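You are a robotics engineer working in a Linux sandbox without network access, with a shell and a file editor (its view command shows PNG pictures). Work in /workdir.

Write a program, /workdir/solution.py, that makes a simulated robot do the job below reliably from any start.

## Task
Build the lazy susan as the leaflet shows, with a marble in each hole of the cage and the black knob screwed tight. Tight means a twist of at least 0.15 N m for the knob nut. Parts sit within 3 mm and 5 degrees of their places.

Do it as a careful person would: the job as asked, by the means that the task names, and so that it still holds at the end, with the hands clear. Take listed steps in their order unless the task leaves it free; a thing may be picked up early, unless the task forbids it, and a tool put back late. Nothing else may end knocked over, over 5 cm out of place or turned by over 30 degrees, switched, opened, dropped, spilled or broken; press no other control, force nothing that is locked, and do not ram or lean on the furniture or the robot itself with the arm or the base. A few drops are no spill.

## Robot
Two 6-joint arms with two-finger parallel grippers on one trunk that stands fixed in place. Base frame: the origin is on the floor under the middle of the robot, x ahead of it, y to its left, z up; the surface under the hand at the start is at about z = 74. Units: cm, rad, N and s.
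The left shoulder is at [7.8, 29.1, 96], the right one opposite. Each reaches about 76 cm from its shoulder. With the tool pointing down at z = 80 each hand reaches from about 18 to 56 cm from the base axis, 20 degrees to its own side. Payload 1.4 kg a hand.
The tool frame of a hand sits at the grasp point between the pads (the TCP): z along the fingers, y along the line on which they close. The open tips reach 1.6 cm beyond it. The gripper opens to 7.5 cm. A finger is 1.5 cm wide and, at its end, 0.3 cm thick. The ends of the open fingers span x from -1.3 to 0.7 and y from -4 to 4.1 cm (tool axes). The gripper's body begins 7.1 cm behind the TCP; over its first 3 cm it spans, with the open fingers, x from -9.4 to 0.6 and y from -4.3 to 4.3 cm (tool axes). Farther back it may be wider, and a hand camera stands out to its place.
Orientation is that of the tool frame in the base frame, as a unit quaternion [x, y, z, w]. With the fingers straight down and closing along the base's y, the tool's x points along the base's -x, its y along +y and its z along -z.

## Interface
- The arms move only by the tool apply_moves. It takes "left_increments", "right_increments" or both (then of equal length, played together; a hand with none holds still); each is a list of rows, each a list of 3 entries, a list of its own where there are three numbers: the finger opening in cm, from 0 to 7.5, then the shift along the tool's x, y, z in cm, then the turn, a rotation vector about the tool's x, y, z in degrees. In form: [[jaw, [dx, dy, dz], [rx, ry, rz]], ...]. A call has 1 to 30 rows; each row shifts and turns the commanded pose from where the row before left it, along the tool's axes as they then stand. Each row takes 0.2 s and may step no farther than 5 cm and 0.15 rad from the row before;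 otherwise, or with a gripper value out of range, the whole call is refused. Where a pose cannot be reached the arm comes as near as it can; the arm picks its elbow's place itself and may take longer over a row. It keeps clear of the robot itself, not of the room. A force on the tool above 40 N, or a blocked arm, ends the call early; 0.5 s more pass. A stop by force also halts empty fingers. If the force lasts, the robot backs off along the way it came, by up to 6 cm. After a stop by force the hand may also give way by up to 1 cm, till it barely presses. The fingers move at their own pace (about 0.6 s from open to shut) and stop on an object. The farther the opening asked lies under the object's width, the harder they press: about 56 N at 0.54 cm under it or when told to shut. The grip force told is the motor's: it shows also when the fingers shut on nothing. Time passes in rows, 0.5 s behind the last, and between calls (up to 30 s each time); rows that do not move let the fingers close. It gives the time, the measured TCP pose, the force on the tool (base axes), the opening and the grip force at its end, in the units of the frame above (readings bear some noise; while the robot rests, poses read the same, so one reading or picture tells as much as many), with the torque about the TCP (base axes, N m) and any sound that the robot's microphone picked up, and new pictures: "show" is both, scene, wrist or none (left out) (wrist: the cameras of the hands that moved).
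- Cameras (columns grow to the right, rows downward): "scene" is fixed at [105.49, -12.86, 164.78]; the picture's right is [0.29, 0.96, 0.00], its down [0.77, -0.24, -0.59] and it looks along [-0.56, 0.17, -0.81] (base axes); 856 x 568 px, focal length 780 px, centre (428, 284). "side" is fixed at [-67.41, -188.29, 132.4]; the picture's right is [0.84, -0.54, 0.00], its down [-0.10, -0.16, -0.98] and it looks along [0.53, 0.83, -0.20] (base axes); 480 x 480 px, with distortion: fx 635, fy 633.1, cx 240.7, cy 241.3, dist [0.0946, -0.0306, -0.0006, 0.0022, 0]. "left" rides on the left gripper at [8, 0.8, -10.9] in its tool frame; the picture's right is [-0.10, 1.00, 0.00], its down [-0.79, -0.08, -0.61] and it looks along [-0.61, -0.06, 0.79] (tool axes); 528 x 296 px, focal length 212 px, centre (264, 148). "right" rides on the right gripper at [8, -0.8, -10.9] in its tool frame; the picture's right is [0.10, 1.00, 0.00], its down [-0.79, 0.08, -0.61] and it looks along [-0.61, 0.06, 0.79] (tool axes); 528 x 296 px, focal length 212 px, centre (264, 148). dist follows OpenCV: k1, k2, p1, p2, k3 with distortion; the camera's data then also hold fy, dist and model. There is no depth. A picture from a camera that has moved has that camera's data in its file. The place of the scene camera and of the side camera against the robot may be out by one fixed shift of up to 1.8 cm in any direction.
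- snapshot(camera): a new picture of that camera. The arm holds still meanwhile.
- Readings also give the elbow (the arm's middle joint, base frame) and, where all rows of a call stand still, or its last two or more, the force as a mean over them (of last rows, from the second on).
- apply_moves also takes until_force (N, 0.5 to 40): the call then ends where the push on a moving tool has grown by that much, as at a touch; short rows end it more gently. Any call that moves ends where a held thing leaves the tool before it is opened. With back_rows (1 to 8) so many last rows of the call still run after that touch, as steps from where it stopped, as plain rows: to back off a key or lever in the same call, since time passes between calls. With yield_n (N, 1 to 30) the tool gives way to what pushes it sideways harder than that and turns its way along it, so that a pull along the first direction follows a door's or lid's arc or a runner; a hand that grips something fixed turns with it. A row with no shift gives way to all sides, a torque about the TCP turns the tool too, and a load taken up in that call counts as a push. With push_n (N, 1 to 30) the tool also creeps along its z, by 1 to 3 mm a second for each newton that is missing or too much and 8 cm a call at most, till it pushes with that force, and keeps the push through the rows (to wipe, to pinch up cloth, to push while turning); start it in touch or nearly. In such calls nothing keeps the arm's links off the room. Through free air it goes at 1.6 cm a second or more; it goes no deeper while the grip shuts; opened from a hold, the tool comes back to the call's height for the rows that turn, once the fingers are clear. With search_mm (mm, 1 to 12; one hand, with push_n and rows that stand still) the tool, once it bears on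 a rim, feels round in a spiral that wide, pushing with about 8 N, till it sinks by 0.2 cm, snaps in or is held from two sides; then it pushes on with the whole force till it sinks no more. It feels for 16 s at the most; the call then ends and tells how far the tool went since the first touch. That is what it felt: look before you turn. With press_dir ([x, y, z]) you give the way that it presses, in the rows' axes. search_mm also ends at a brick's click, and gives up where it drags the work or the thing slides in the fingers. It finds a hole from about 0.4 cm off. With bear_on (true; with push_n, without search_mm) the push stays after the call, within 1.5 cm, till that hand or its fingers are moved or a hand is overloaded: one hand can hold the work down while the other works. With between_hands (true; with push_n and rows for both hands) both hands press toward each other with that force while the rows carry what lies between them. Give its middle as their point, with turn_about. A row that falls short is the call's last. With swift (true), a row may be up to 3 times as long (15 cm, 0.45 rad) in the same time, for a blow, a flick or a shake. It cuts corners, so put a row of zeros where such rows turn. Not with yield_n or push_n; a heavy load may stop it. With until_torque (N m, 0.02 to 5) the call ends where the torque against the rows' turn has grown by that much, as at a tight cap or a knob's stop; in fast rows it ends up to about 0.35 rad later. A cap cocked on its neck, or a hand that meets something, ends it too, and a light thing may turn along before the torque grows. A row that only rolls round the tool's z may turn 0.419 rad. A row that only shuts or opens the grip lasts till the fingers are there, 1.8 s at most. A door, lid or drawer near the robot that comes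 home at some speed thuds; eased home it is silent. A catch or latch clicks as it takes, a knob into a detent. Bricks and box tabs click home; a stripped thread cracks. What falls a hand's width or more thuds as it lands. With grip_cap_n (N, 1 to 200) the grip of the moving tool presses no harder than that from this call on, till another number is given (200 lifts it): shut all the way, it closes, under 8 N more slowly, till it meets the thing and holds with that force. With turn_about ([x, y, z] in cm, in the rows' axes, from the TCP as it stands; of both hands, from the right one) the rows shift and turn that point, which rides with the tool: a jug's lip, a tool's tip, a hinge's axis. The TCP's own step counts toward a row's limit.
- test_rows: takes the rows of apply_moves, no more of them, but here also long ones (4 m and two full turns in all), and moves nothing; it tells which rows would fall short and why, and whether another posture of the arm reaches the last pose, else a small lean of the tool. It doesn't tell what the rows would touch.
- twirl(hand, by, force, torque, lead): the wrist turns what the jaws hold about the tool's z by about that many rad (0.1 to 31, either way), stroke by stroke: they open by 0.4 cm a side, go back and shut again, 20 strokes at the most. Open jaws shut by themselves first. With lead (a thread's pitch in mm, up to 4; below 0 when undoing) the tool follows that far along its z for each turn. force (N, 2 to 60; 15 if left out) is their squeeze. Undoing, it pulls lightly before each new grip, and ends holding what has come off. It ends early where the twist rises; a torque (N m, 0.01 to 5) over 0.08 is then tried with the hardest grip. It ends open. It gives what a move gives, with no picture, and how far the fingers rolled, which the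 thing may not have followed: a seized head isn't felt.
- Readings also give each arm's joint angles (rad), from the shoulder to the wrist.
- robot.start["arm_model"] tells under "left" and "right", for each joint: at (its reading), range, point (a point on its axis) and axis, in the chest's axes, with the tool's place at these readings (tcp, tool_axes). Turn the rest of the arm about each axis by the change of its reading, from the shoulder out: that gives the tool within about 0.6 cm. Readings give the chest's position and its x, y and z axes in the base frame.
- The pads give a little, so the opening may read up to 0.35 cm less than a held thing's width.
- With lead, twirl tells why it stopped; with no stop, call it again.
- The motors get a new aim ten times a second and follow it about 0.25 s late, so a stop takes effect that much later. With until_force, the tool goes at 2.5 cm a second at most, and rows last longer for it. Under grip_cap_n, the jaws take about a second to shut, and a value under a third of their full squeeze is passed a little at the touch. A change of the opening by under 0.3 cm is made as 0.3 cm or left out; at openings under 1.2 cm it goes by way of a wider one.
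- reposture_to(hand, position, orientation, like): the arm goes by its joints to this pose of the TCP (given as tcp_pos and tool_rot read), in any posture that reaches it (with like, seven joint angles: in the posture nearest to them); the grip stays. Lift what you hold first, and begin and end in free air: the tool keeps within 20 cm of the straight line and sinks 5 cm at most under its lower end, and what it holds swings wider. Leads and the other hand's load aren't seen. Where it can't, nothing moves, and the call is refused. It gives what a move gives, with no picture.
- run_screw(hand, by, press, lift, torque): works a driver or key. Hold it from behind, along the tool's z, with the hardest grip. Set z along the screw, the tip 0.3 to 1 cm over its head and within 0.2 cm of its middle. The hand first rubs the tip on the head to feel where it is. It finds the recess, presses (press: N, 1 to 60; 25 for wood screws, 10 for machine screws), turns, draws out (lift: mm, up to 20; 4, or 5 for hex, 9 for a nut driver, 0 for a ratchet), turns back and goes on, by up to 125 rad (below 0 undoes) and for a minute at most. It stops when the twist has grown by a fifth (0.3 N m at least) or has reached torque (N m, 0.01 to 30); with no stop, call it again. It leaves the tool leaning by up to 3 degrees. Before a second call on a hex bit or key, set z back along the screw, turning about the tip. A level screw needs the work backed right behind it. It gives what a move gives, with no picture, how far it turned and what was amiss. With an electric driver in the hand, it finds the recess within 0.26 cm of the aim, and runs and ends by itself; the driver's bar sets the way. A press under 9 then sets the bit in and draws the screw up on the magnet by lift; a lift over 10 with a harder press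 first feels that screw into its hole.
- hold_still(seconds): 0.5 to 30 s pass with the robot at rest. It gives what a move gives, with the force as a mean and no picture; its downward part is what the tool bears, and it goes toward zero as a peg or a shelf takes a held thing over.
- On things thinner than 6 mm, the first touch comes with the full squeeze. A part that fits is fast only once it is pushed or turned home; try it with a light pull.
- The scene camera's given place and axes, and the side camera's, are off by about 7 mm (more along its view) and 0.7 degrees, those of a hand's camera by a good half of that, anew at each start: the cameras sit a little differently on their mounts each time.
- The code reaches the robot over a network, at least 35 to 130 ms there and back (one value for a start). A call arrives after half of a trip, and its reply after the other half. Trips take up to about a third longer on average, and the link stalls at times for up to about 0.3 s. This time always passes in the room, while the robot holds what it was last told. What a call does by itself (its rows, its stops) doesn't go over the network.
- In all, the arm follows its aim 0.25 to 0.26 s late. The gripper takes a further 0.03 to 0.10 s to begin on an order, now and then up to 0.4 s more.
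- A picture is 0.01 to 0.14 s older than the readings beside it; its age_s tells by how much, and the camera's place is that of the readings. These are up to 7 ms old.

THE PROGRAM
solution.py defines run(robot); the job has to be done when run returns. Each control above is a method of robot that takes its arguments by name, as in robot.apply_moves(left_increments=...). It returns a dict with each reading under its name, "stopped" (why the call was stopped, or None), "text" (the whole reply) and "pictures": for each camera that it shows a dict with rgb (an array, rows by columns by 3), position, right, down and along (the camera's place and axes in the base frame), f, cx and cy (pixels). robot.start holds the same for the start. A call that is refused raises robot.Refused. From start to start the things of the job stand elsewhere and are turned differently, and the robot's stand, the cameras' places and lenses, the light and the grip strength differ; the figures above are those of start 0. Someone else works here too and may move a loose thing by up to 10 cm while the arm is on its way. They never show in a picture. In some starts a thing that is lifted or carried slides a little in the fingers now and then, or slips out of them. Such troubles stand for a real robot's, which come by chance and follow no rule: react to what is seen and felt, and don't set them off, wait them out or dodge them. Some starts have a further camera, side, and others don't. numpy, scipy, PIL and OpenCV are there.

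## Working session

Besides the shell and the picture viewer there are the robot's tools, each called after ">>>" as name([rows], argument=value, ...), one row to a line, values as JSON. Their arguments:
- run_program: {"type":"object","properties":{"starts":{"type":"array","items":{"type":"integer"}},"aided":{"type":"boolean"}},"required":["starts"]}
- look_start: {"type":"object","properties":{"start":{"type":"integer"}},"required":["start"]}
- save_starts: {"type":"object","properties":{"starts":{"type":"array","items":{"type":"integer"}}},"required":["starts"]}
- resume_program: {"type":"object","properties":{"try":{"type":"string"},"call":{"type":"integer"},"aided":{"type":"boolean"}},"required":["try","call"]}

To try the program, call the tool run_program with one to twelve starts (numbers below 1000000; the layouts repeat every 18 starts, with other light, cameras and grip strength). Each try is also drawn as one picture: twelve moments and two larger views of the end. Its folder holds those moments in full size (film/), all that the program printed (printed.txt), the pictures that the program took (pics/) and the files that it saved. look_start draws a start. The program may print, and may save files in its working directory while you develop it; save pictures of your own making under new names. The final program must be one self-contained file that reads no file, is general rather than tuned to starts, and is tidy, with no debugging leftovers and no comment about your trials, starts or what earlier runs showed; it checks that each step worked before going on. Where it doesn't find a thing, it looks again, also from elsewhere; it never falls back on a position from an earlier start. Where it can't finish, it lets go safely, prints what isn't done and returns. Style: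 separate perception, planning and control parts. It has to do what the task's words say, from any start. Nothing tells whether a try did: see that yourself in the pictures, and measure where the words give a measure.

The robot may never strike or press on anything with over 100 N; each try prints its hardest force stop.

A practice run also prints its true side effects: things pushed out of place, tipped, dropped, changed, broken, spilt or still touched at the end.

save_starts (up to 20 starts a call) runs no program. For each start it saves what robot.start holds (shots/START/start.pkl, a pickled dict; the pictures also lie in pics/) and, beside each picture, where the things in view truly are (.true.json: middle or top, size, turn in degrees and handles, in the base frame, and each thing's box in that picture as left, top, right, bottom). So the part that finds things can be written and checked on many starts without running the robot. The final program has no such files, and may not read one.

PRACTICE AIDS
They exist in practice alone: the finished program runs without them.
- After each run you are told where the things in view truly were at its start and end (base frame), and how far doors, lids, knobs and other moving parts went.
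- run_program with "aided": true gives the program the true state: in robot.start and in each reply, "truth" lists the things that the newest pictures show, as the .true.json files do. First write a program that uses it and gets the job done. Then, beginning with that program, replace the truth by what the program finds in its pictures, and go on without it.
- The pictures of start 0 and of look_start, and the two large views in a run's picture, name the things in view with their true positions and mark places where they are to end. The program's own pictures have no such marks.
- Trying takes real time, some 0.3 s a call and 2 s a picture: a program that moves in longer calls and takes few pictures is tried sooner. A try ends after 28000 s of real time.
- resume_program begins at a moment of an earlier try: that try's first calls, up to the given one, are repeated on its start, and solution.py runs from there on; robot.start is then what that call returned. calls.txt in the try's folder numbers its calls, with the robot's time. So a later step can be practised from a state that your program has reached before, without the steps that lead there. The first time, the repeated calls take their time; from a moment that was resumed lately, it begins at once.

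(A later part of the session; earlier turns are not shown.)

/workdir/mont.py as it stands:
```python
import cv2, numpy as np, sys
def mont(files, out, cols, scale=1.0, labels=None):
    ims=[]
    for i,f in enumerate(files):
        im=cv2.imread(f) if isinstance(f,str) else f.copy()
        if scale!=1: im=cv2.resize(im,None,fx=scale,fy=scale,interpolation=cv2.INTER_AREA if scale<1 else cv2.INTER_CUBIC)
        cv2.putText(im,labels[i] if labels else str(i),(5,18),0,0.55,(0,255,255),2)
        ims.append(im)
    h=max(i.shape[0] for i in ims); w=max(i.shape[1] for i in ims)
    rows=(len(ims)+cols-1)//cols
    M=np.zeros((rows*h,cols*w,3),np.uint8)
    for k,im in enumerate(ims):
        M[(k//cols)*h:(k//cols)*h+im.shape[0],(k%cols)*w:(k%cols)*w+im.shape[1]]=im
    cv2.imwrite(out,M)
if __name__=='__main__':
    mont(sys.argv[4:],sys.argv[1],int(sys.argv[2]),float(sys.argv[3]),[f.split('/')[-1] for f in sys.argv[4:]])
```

View /workdir/v/scenes0.png

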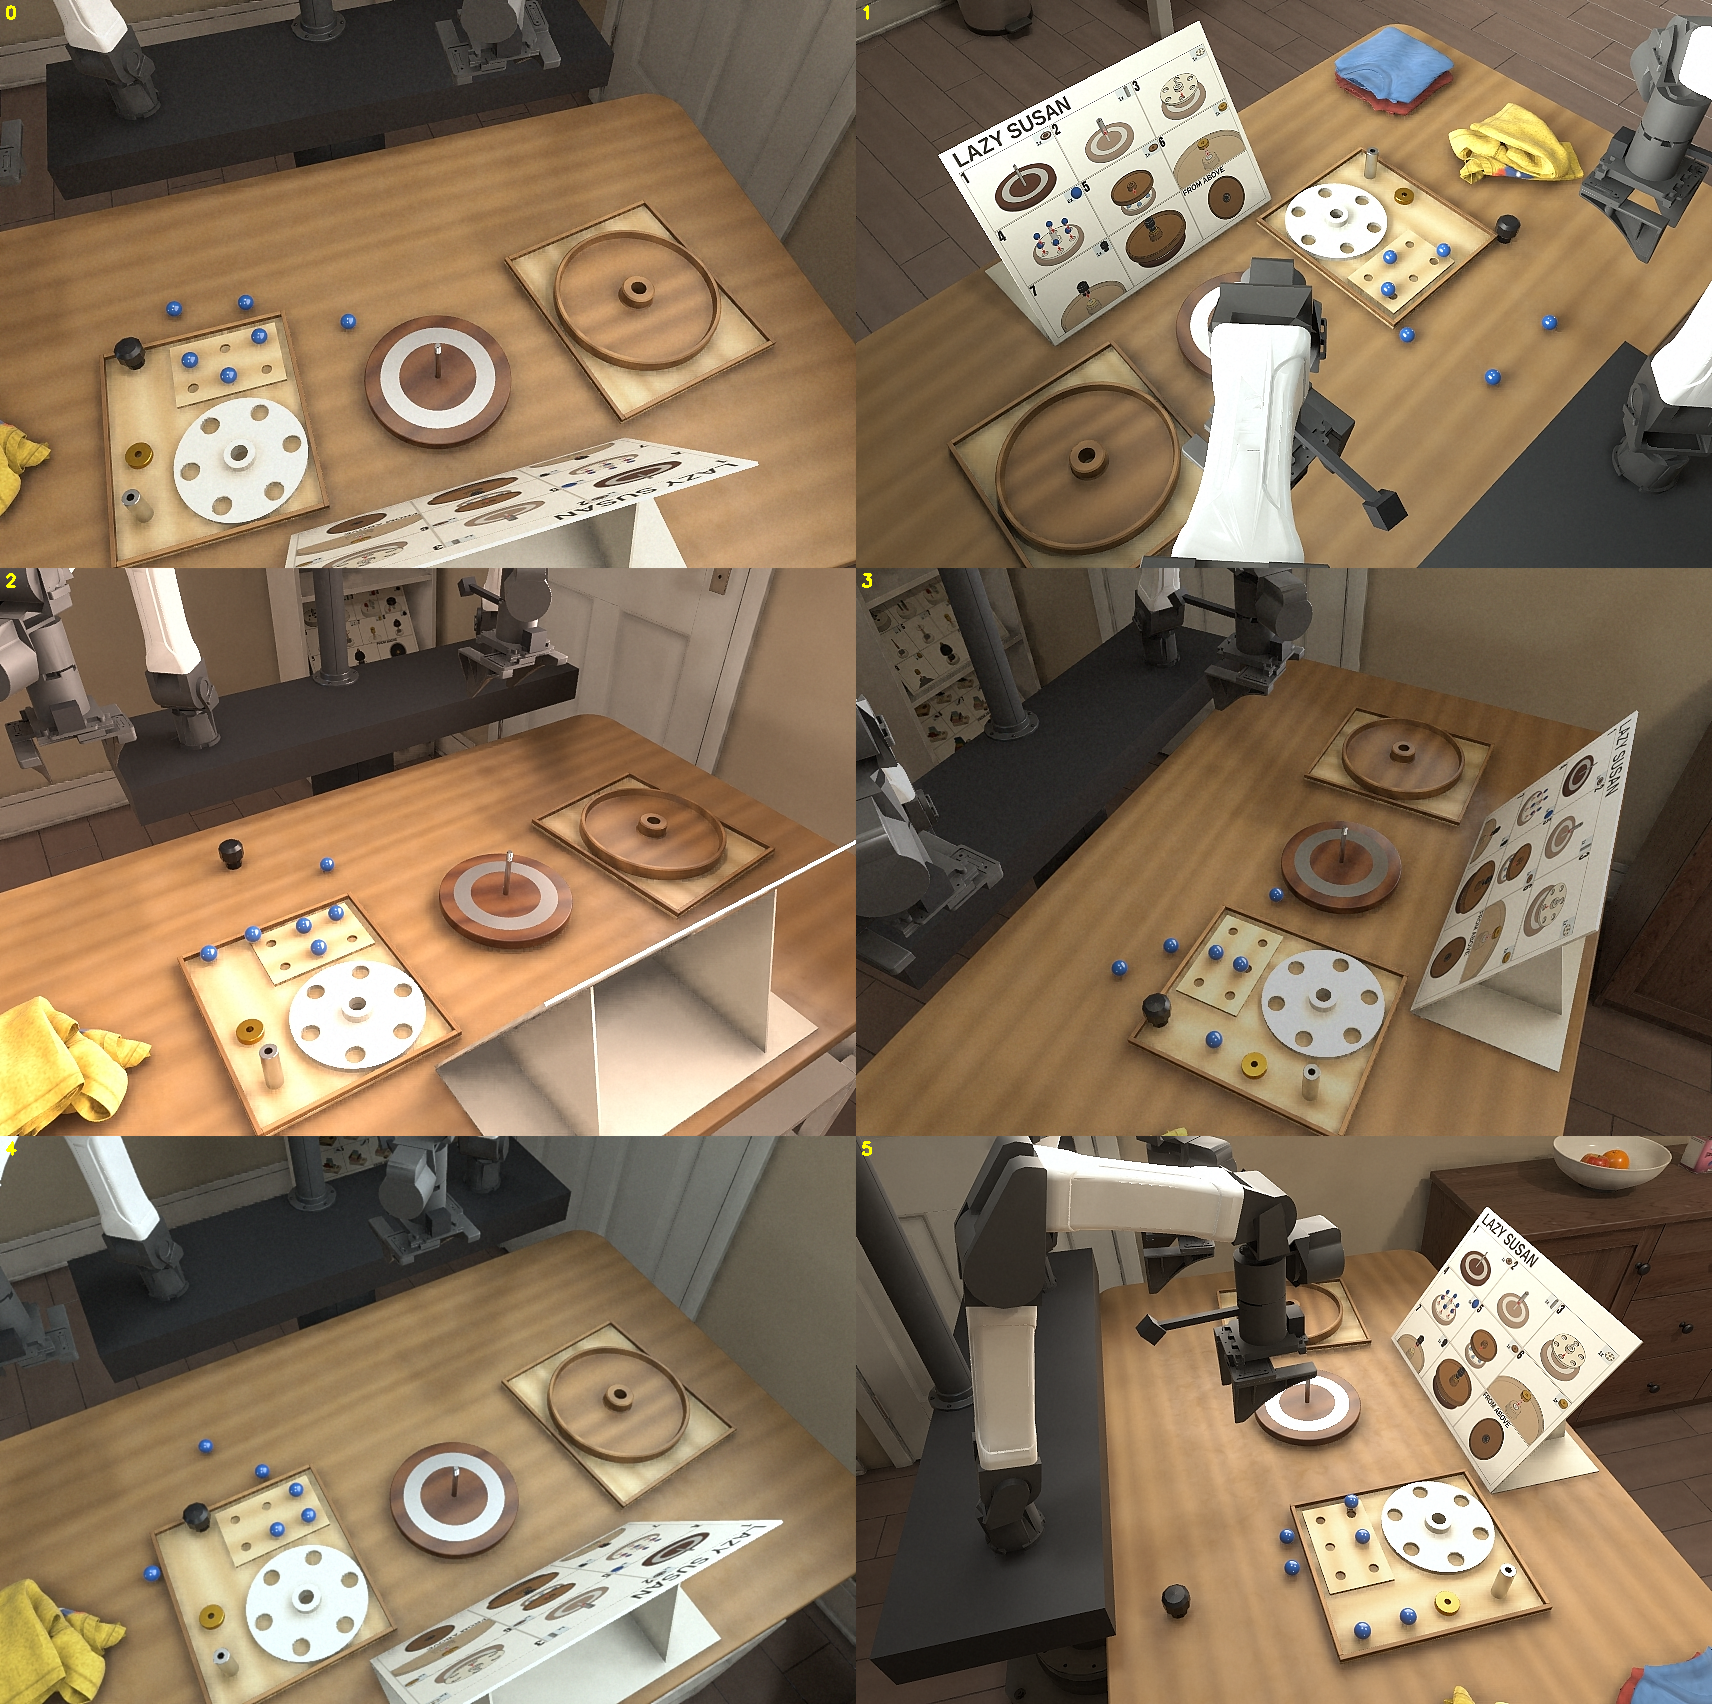

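View /workdir/v/scenes1.png

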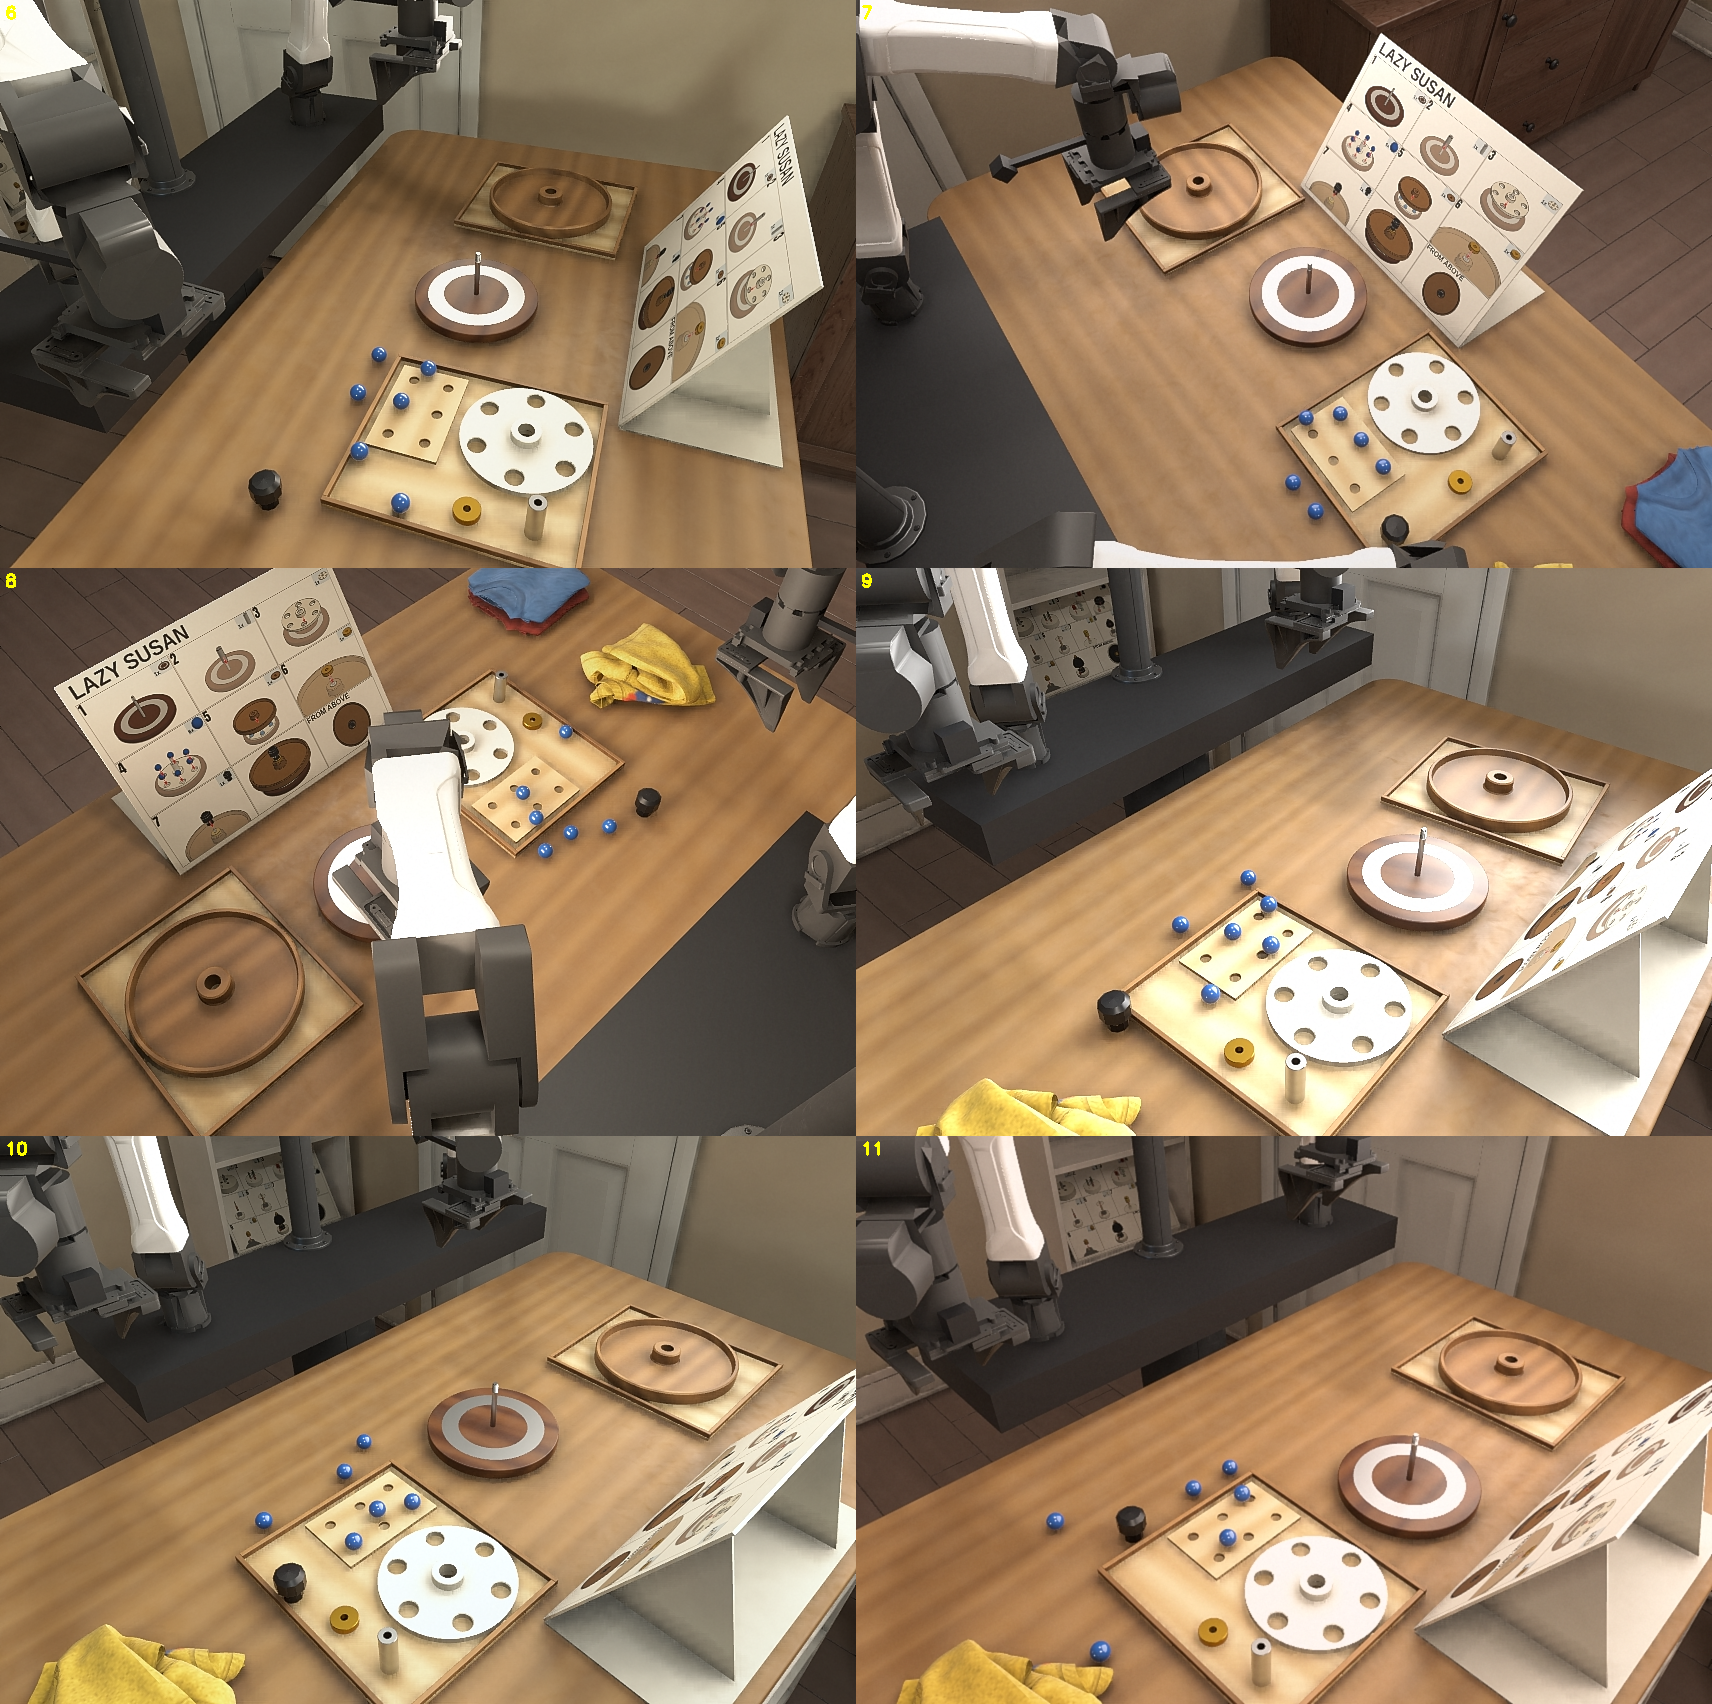

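View /workdir/v/scenes2.png

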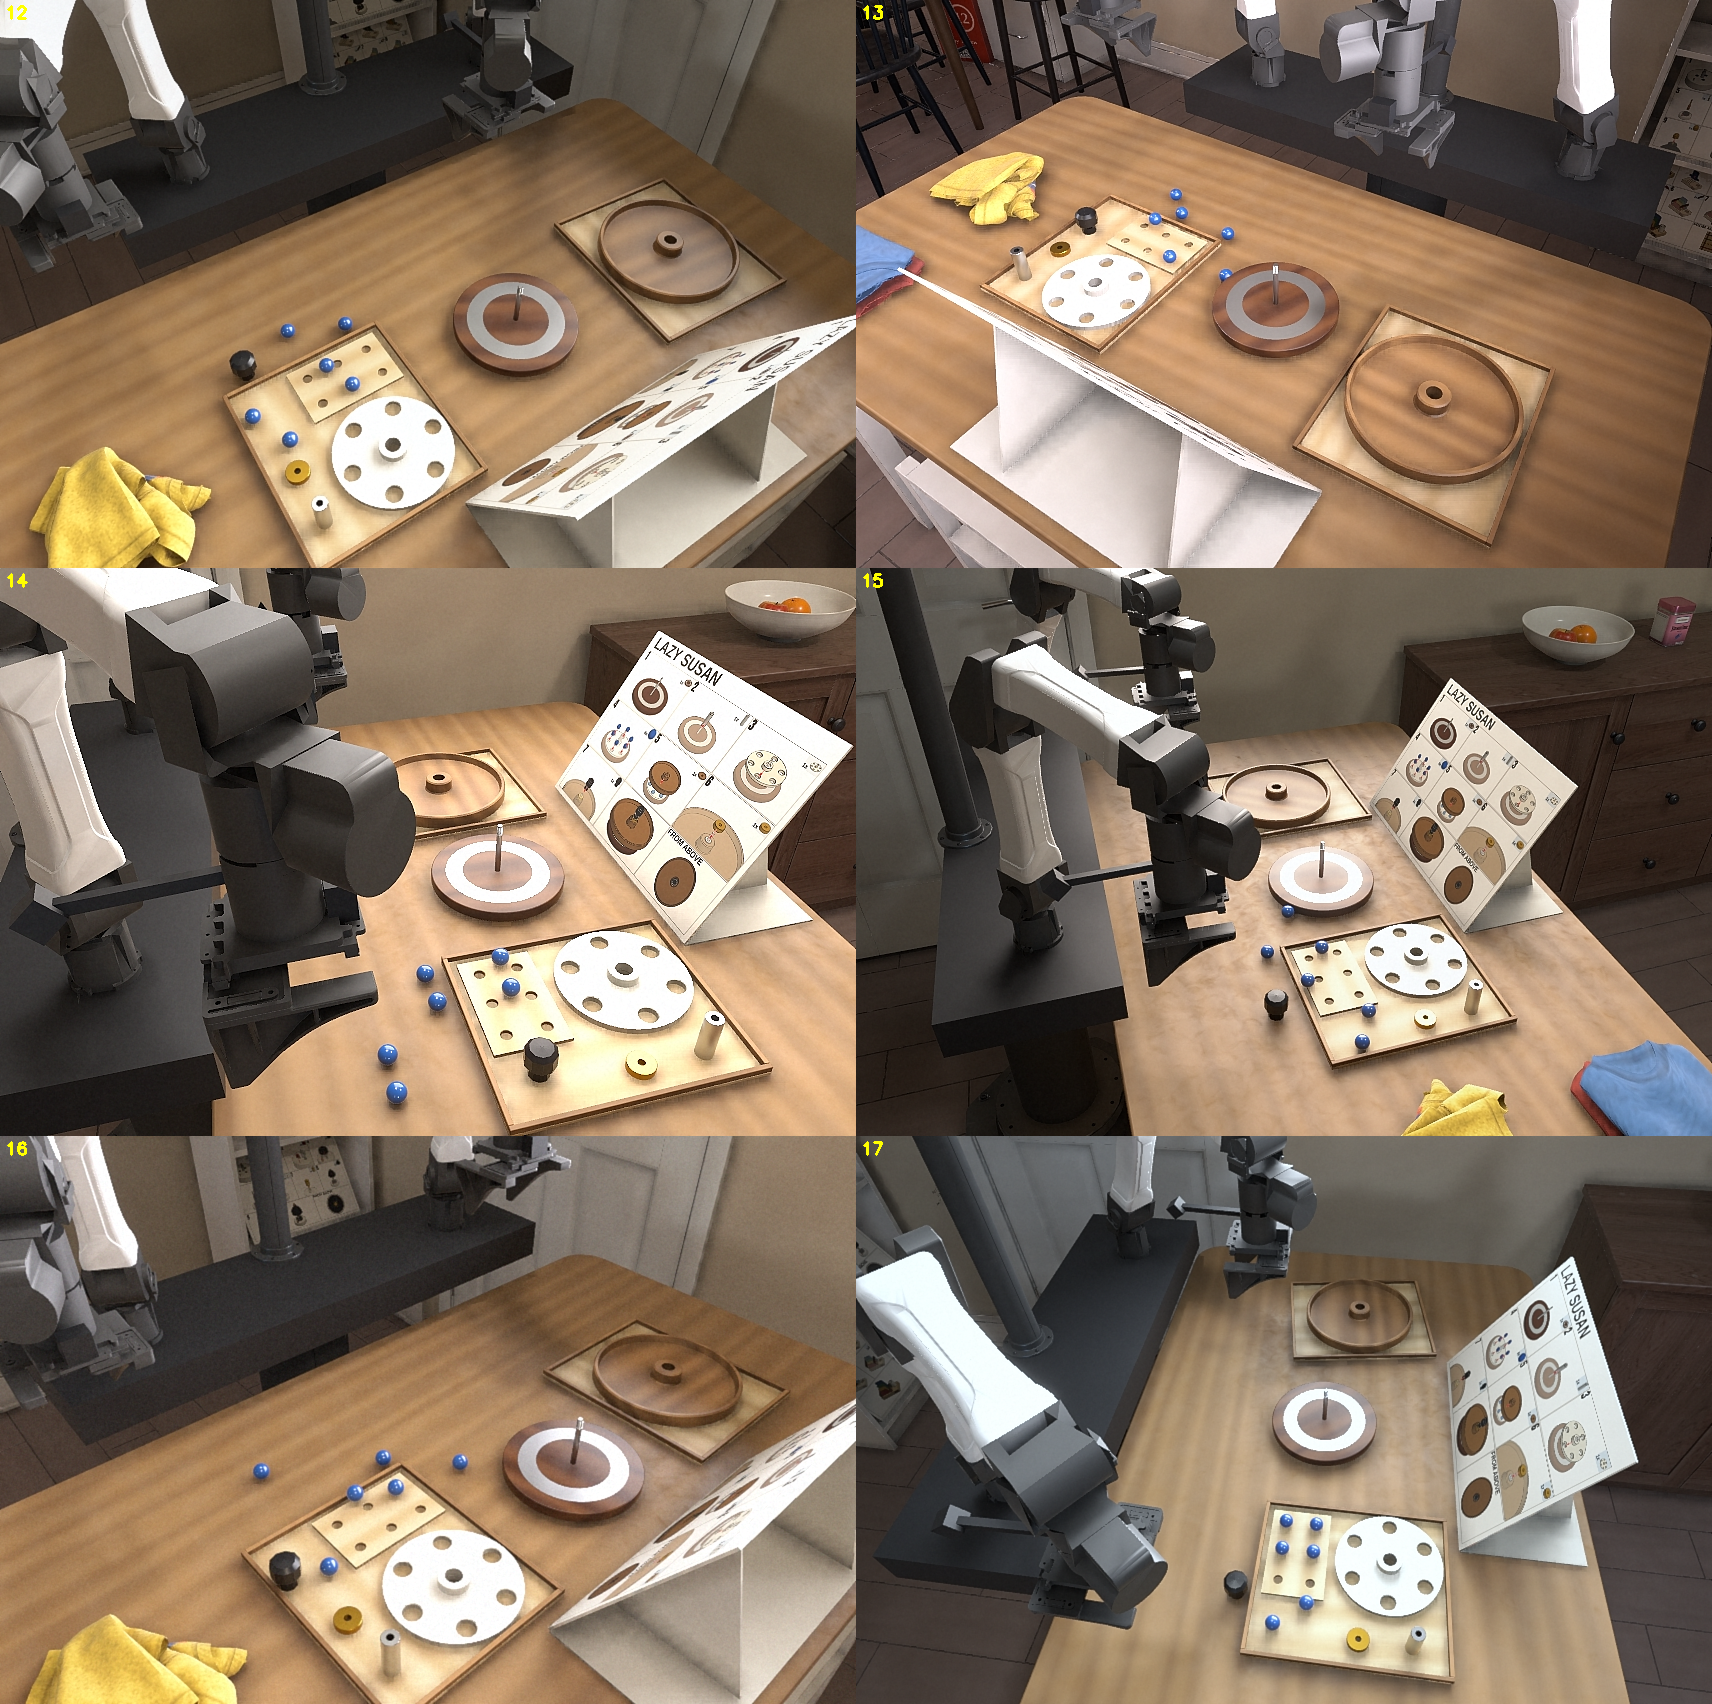

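```bash
cd /workdir; python3 -c "
import cv2,numpy as np
im=cv2.imread('shots/1/pics/000_scene.png')
src=np.float32([[82,151],[343,21],[415,195],[200,345]])
dst=np.float32([[0,0],[1400,0],[1400,1100],[0,1100]])
H=cv2.getPerspectiveTransform(src,dst)
cv2.imwrite('v/leaf.png',cv2.warpPerspective(im,H,(1400,1100),flags=cv2.INTER_CUBIC))
"
python3 -c "
from mont import mont
mont([f'shots/{i}/pics/000_{c}.png' for i in (1,5,13,17) for c in ('left','right')],'v/wr.png',2,1.5)
"
```

```text
(no output)
```

View /workdir/v/leaf.png

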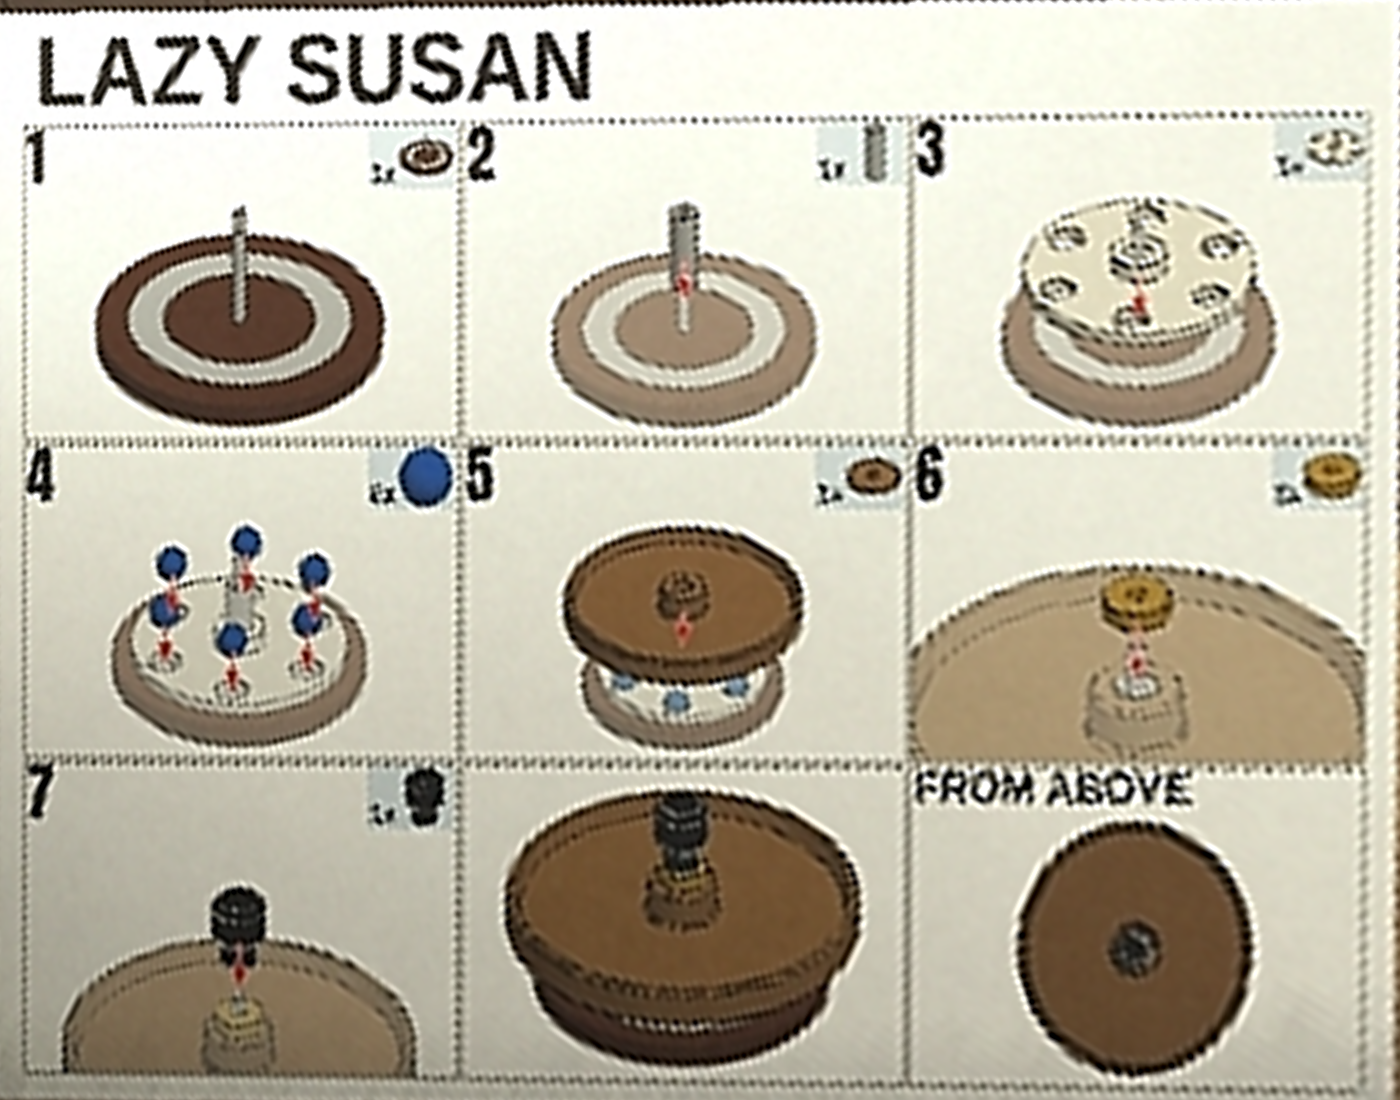

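View /workdir/v/wr.png

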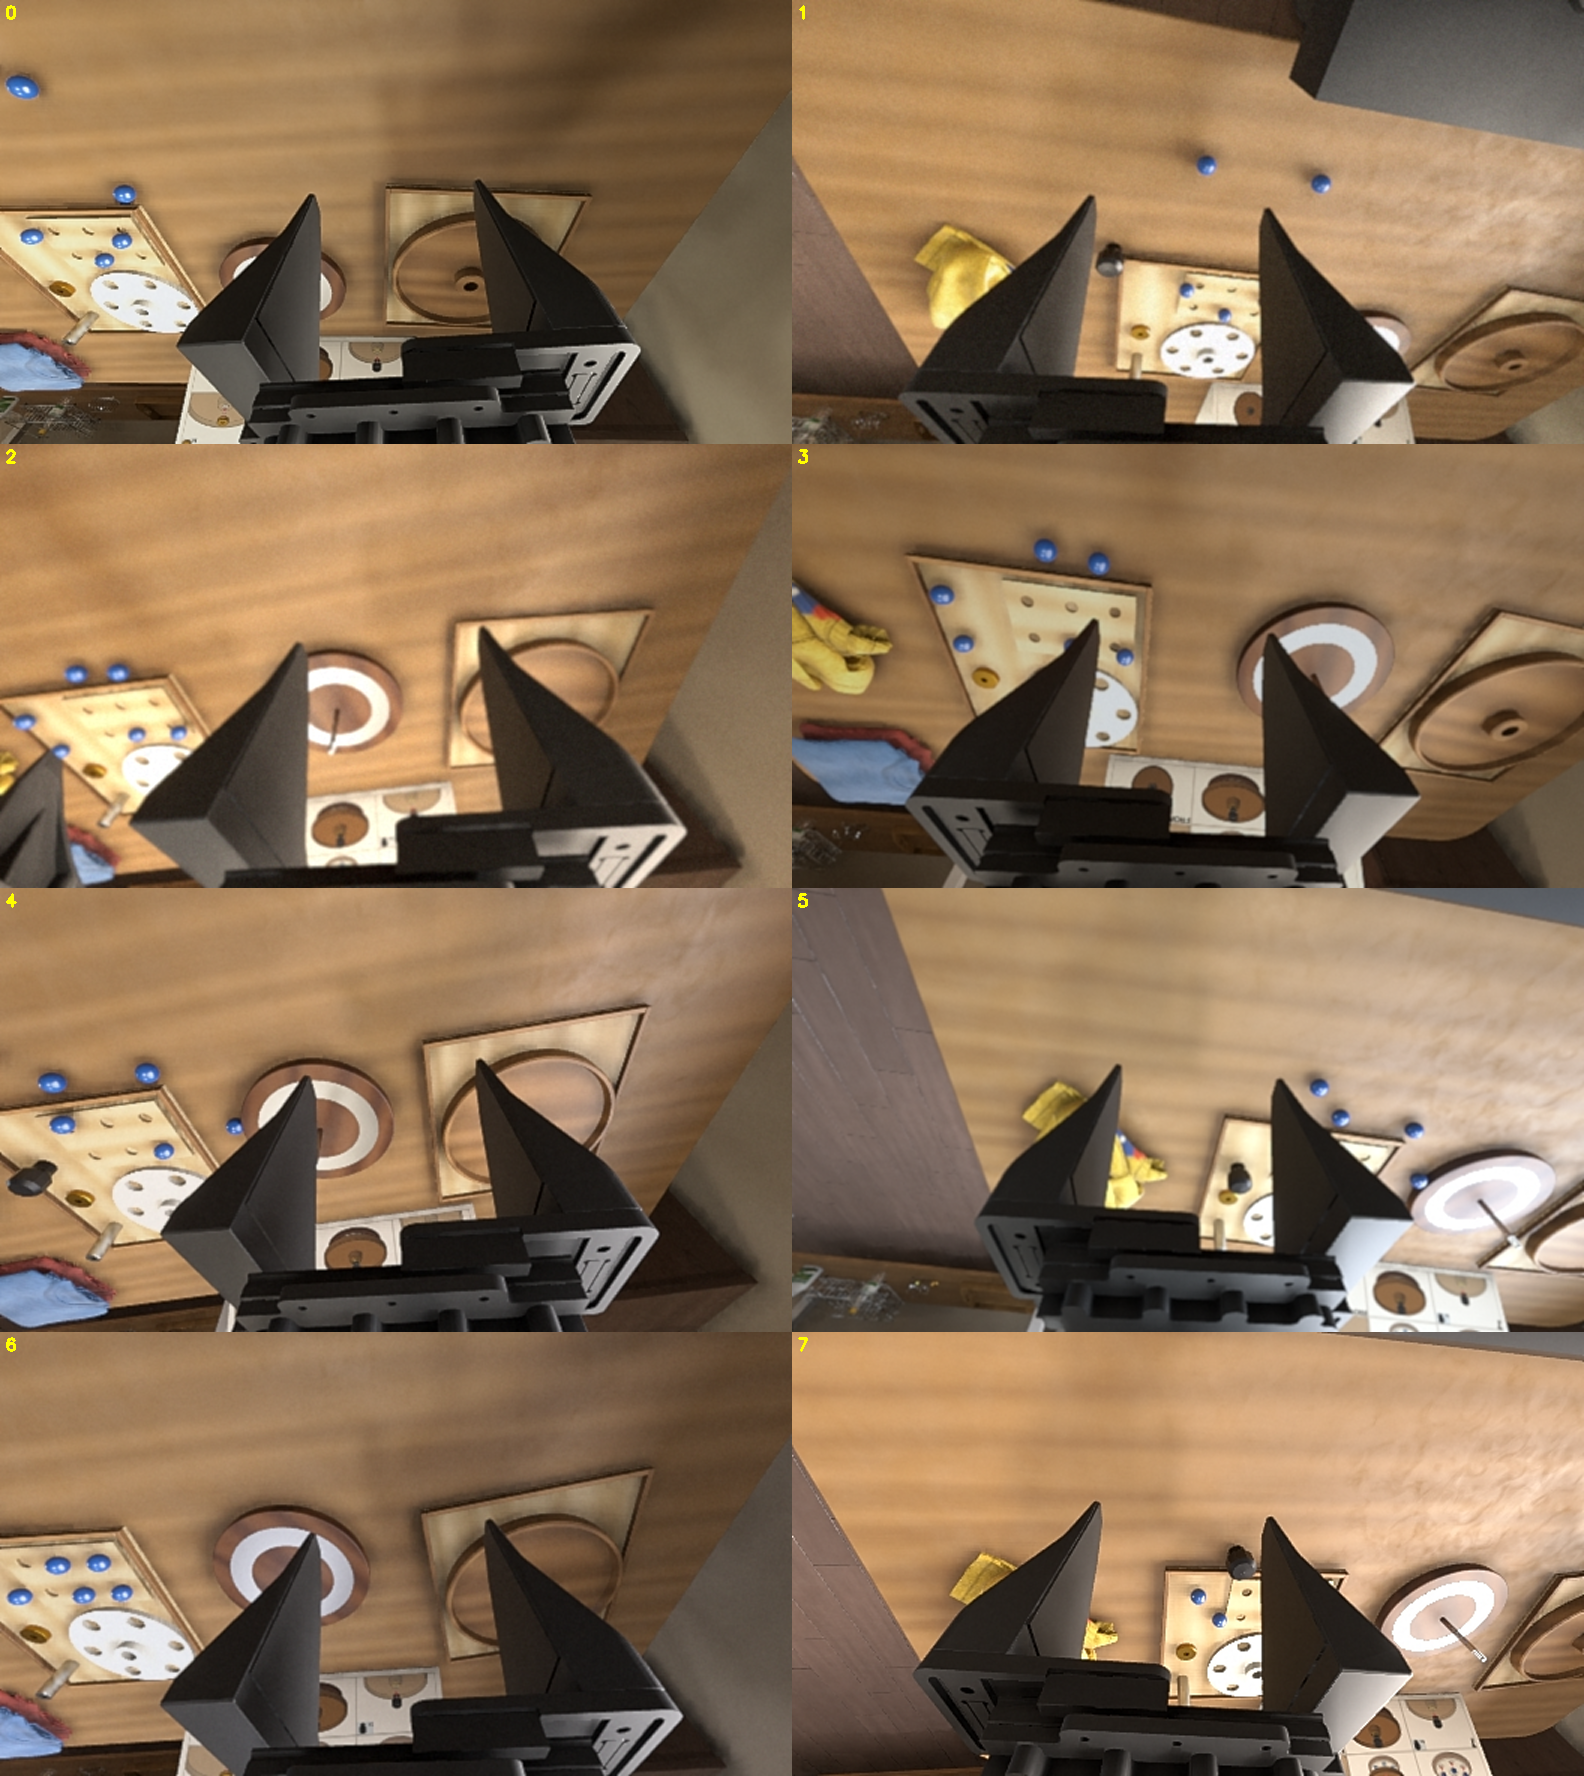

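```bash
cd /workdir
cat > kin.py <<'E'
import numpy as np, pickle
from scipy.spatial.transform import Rotation as Rot
from scipy.optimize import least_squares
class Kin:
    def __init__(s,m,chest):
        idx=[0,1,3,4,5,6]
        s.at=np.array(m['at'])[idx]; s.rng=np.array(m['range'])[idx]
        s.pt=np.array(m['point'])[idx]+chest; s.ax=np.array(m['axis'])[idx]; s.ax/=np.linalg.norm(s.ax,axis=1)[:,None]
        s.tcp=np.array(m['tcp'])+chest; s.R=Rot.from_matrix(np.array(m['tool_axes']).T).as_matrix()
    def fk(s,q):
        R=np.eye(3);t=np.zeros(3)
        for a,p,d in zip(s.ax,s.pt,q-s.at):
            r=Rot.from_rotvec(a*d).as_matrix()
            t=t+R@(p-r@p); R=R@r
        return R@s.tcp+t,R@s.R
    def ik(s,p,R,q0=None):
        def f(q):
            a,b=s.fk(q); return np.r_[a-p,20*Rot.from_matrix(b@R.T).as_rotvec()]
        r=least_squares(f,np.clip(s.at if q0 is None else q0,s.rng[:,0]+1e-3,s.rng[:,1]-1e-3),bounds=(s.rng[:,0],s.rng[:,1]))
        return r.x,np.linalg.norm(r.fun)
def toolR(yaw,tilt):
    return Rot.from_euler('z',yaw,degrees=True).as_matrix()@Rot.from_euler('y',-tilt,degrees=True).as_matrix()@np.diag([-1.,1,-1])
if __name__=='__main__':
    d=pickle.load(open('shots/0/start.pkl','rb'))
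    K=Kin(d['arm_model']['right'],np.array([0,0,96.]))
    np.set_printoptions(precision=2,suppress=True)
    print(toolR(0,30))
    for i in range(1,18,4):
        e=pickle.load(open(f'shots/{i}/start.pkl','rb'))
        q=np.array(e['right_joint angles'])[[0,1,3,4,5,6]]
        print(K.fk(q)[0],e['right_tcp_pos'])
    for z in (76,80,88):
      print('z',z)
      for tilt in (-30,-20,-10,0,10,20,30,40,50):
        row=[]
        for yaw in (0,30,60,90,110,130):
            ok=[];q=None
            for r in np.arange(20,74,1.0):
                q,e=K.ik(np.array([6+r,-30,z]),toolR(yaw,tilt),q)
                if e<0.05 and q[2]>0.25: ok.append(r)
                else: q=None
            row.append(f'{min(ok):.0f}-{max(ok):.0f}' if ok else '  -  ')
        print(tilt,row)
E
time python3 kin.py
```

```text
[[-0.87  0.    0.5 ]
 [ 0.    1.    0.  ]
 [-0.5   0.   -0.87]]
[ 20.14 -51.72  96.24] [20.1, -51.73, 96.22]
[ 35.18 -22.84  96.3 ] [35.17, -22.87, 96.27]
[ 24.02 -48.8   96.16] [24.02, -48.82, 96.19]
[ 25.52 -46.72  96.09] [25.52, -46.75, 96.12]
[ 23.86 -48.18  96.19] [23.83, -48.16, 96.2]
z 76
-30 ['20-35', '20-37', '20-43', '20-51', '20-57', '20-42']
-20 ['20-40', '20-42', '20-46', '20-52', '20-56', '20-38']
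-10 ['20-45', '20-46', '20-48', '20-52', '20-55', '20-30']
0 ['20-49', '20-49', '20-51', '20-53', '20-54', '  -  ']
10 ['20-53', '20-53', '20-53', '20-53', '20-53', '  -  ']
20 ['20-57', '20-56', '20-55', '20-53', '20-51', '  -  ']
30 ['20-61', '20-60', '20-57', '20-52', '48-49', '  -  ']
40 ['23-65', '20-64', '20-59', '20-52', '  -  ', '  -  ']
50 ['26-69', '23-67', '20-60', '29-51', '  -  ', '  -  ']
z 80
-30 ['20-34', '20-36', '20-42', '20-51', '20-57', '20-42']
-20 ['20-39', '20-41', '20-45', '20-51', '20-56', '20-38']
-10 ['20-44', '20-45', '20-48', '20-52', '20-55', '20-30']
0 ['20-48', '20-49', '20-50', '20-52', '20-54', '  -  ']
10 ['20-52', '20-52', '20-52', '20-52', '20-53', '  -  ']
20 ['20-57', '20-56', '20-54', '20-52', '20-51', '  -  ']
30 ['20-61', '20-60', '20-56', '20-52', '48-48', '  -  ']
40 ['21-65', '20-63', '20-58', '20-51', '  -  ', '  -  ']
50 ['26-69', '22-67', '20-60', '29-50', '  -  ', '  -  ']
z 88
-30 ['20-29', '20-31', '20-38', '20-49', '20-55', '20-42']
-20 ['20-35', '20-37', '20-42', '20-49', '20-54', '20-38']
-10 ['20-41', '20-42', '20-45', '20-50', '20-53', '20-30']
0 ['20-46', '20-46', '20-48', '20-50', '20-52', '  -  ']
10 ['20-50', '20-50', '20-50', '20-50', '20-50', '  -  ']
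20 ['20-55', '20-54', '20-52', '20-50', '20-47', '  -  ']
30 ['20-59', '20-58', '20-55', '20-49', '  -  ', '  -  ']
40 ['20-63', '20-62', '20-57', '20-48', '  -  ', '  -  ']
50 ['20-68', '20-65', '20-59', '29-46', '  -  ', '  -  ']
real	1m21.733s
user	1m21.643s
sys	0m0.124s
```

```bash
cd /workdir; cat > xlib.py <<'E'
import numpy as np, pickle, cv2
from scipy.spatial.transform import Rotation as Rot
np.set_printoptions(precision=2,suppress=True,linewidth=200)
LOG=[]
def save():
    pickle.dump(LOG,open('log.pkl','wb'))
def toolR(yaw,tilt):
    return Rot.from_euler('z',yaw,degrees=True).as_matrix()@Rot.from_euler('y',-tilt,degrees=True).as_matrix()@np.diag([-1.,1,-1])
class Arm:
    def __init__(s,robot,side):
        s.r=robot;s.side=side;s.last=robot.start
        s.p,s.R=s.read();s.jaw=robot.start[side+'_grip_width']
    def read(s):
        return np.array(s.last[s.side+'_tcp_pos'],float),Rot.from_quat(s.last[s.side+'_tool_rot']).as_matrix()
    def rows(s,p,R,jaw,step,n=None):
        p=np.array(p,float)
        rv=Rot.from_matrix(s.R.T@R).as_rotvec()
        n=n or int(max(1,np.ceil(np.linalg.norm(p-s.p)/step),np.ceil(np.linalg.norm(rv)/0.14)))
        dp=(p-s.p)/n;out=[];Rc=s.R
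        for i in range(n):
            out.append([jaw,(Rc.T@dp).tolist(),np.degrees(rv/n).tolist()])
            Rc=Rc@Rot.from_rotvec(rv/n).as_matrix()
        return out
    def go(s,p=None,R=None,jaw=None,step=3,still=0,n=None,tag='',**kw):
        p=s.p if p is None else np.array(p,float);R=s.R if R is None else R
        s.jaw=s.jaw if jaw is None else jaw
        rows=s.rows(p,R,s.jaw,step,n)+[[s.jaw,[0,0,0],[0,0,0]]]*still
        s.last=s.r.apply_moves(**{s.side+'_increments':rows},**kw)
        s.p,s.R=p,R
        s.note(tag)
        return s.last
    def note(s,tag=''):
        mp,mR=s.read();L=s.last
        print(tag,s.side,'t',L['time_s'],'cmd',s.p,'err',mp-s.p,'rot',np.degrees(Rot.from_matrix(mR@s.R.T).as_rotvec()),'F',L[s.side+'_ft_force'],'T',L[s.side+'_torque'],'w',L[s.side+'_grip_width'],L[s.side+'_gripper_force'],L['stopped'] or '')
        LOG.append(dict(L,tag=tag,side=s.side,cp=s.p.copy(),cR=s.R.copy()))
def thing(rep,name):
    t=rep['truth']; t=t['things'] if isinstance(t,dict) else t
    return [x for x in t if x['name']==name]
E
cat > e1.py <<'E'
def run(robot):
    try:
        print(type(robot.start['truth']), str(robot.start['truth'])[:600])
        R=Arm(robot,'right');L=Arm(robot,'left')
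        for i in range(3): R.go(still=2,tag='still')
        R.go([40,-28,96],toolR(0,0),show='wrist',tag='pic')
        print(R.last['text'])
        print([k for k in R.last])
        for i in range(2): R.go(still=2,tag='still')
        for d in ([.1,0,0],[.1,0,0],[.1,0,0],[.1,0,0],[.1,0,0],[-.1,0,0],[-.1,0,0],[-.1,0,0],[-.1,0,0],[-.1,0,0],[0,.1,0],[0,.1,0],[0,.1,0],[0,.1,0],[0,.1,0],[0,0,.1],[0,0,.1],[0,0,.1],[0,0,.1],[0,0,.1],[0,0,-.1],[0,0,-.1],[0,0,-.1],[0,0,-.1],[0,0,-.1]):
            R.go(R.p+np.array(d)*2,tag='small')
        R.go([52,-25,88],toolR(0,10),show='wrist',tag='pic')
        R.go([60,-25,83],toolR(5,25),show='wrist',tag='pic')
        R.go([62,-25,79],toolR(5,28),show='wrist',tag='pic')
        R.go([60,-37,85],toolR(-7,30),show='wrist',tag='pic')
        R.go([58,-37,78],toolR(-7,22),show='wrist',tag='pic')
        R.go([58,-37,86],toolR(-7,30),tag='up')
        R.go([65,-37,83],toolR(-7,35),show='both',tag='pic')
        R.go([55,-37,88],toolR(-7,20),tag='up')
        R.go([44.1,-36.5,82],toolR(-7,0),show='wrist',tag='pic')
        R.go([39,-21,84],toolR(0,0),tag='up')
        R.go([39,-21,78],toolR(0,0),show='wrist',tag='pic')
        R.go([39,-21,92],toolR(0,0),tag='up')
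        R.go([52,-4,90],toolR(30,20),show='wrist',tag='pic')
        R.go([57,0,88],toolR(30,35),show='wrist',tag='pic')
        R.go([35,-35,95],toolR(0,0),tag='away')
        L.go([48,31,90],toolR(0,0),show='wrist',tag='pic')
        L.go([54.4,31,82],toolR(0,10),show='wrist',tag='pic')
        L.go([50,10,92],toolR(-25,15),show='wrist',tag='pic')
        L.go([57,2,88],toolR(-30,35),show='both',tag='pic')
        L.go([45,10,95],toolR(-30,10),tag='away')
        for j in (5,3,2,1,0):
            L.go(jaw=j,still=2,show='wrist',tag='jaw')
    finally: save()
E
cat xlib.py e1.py > solution.py
```

```text
(no output)
```

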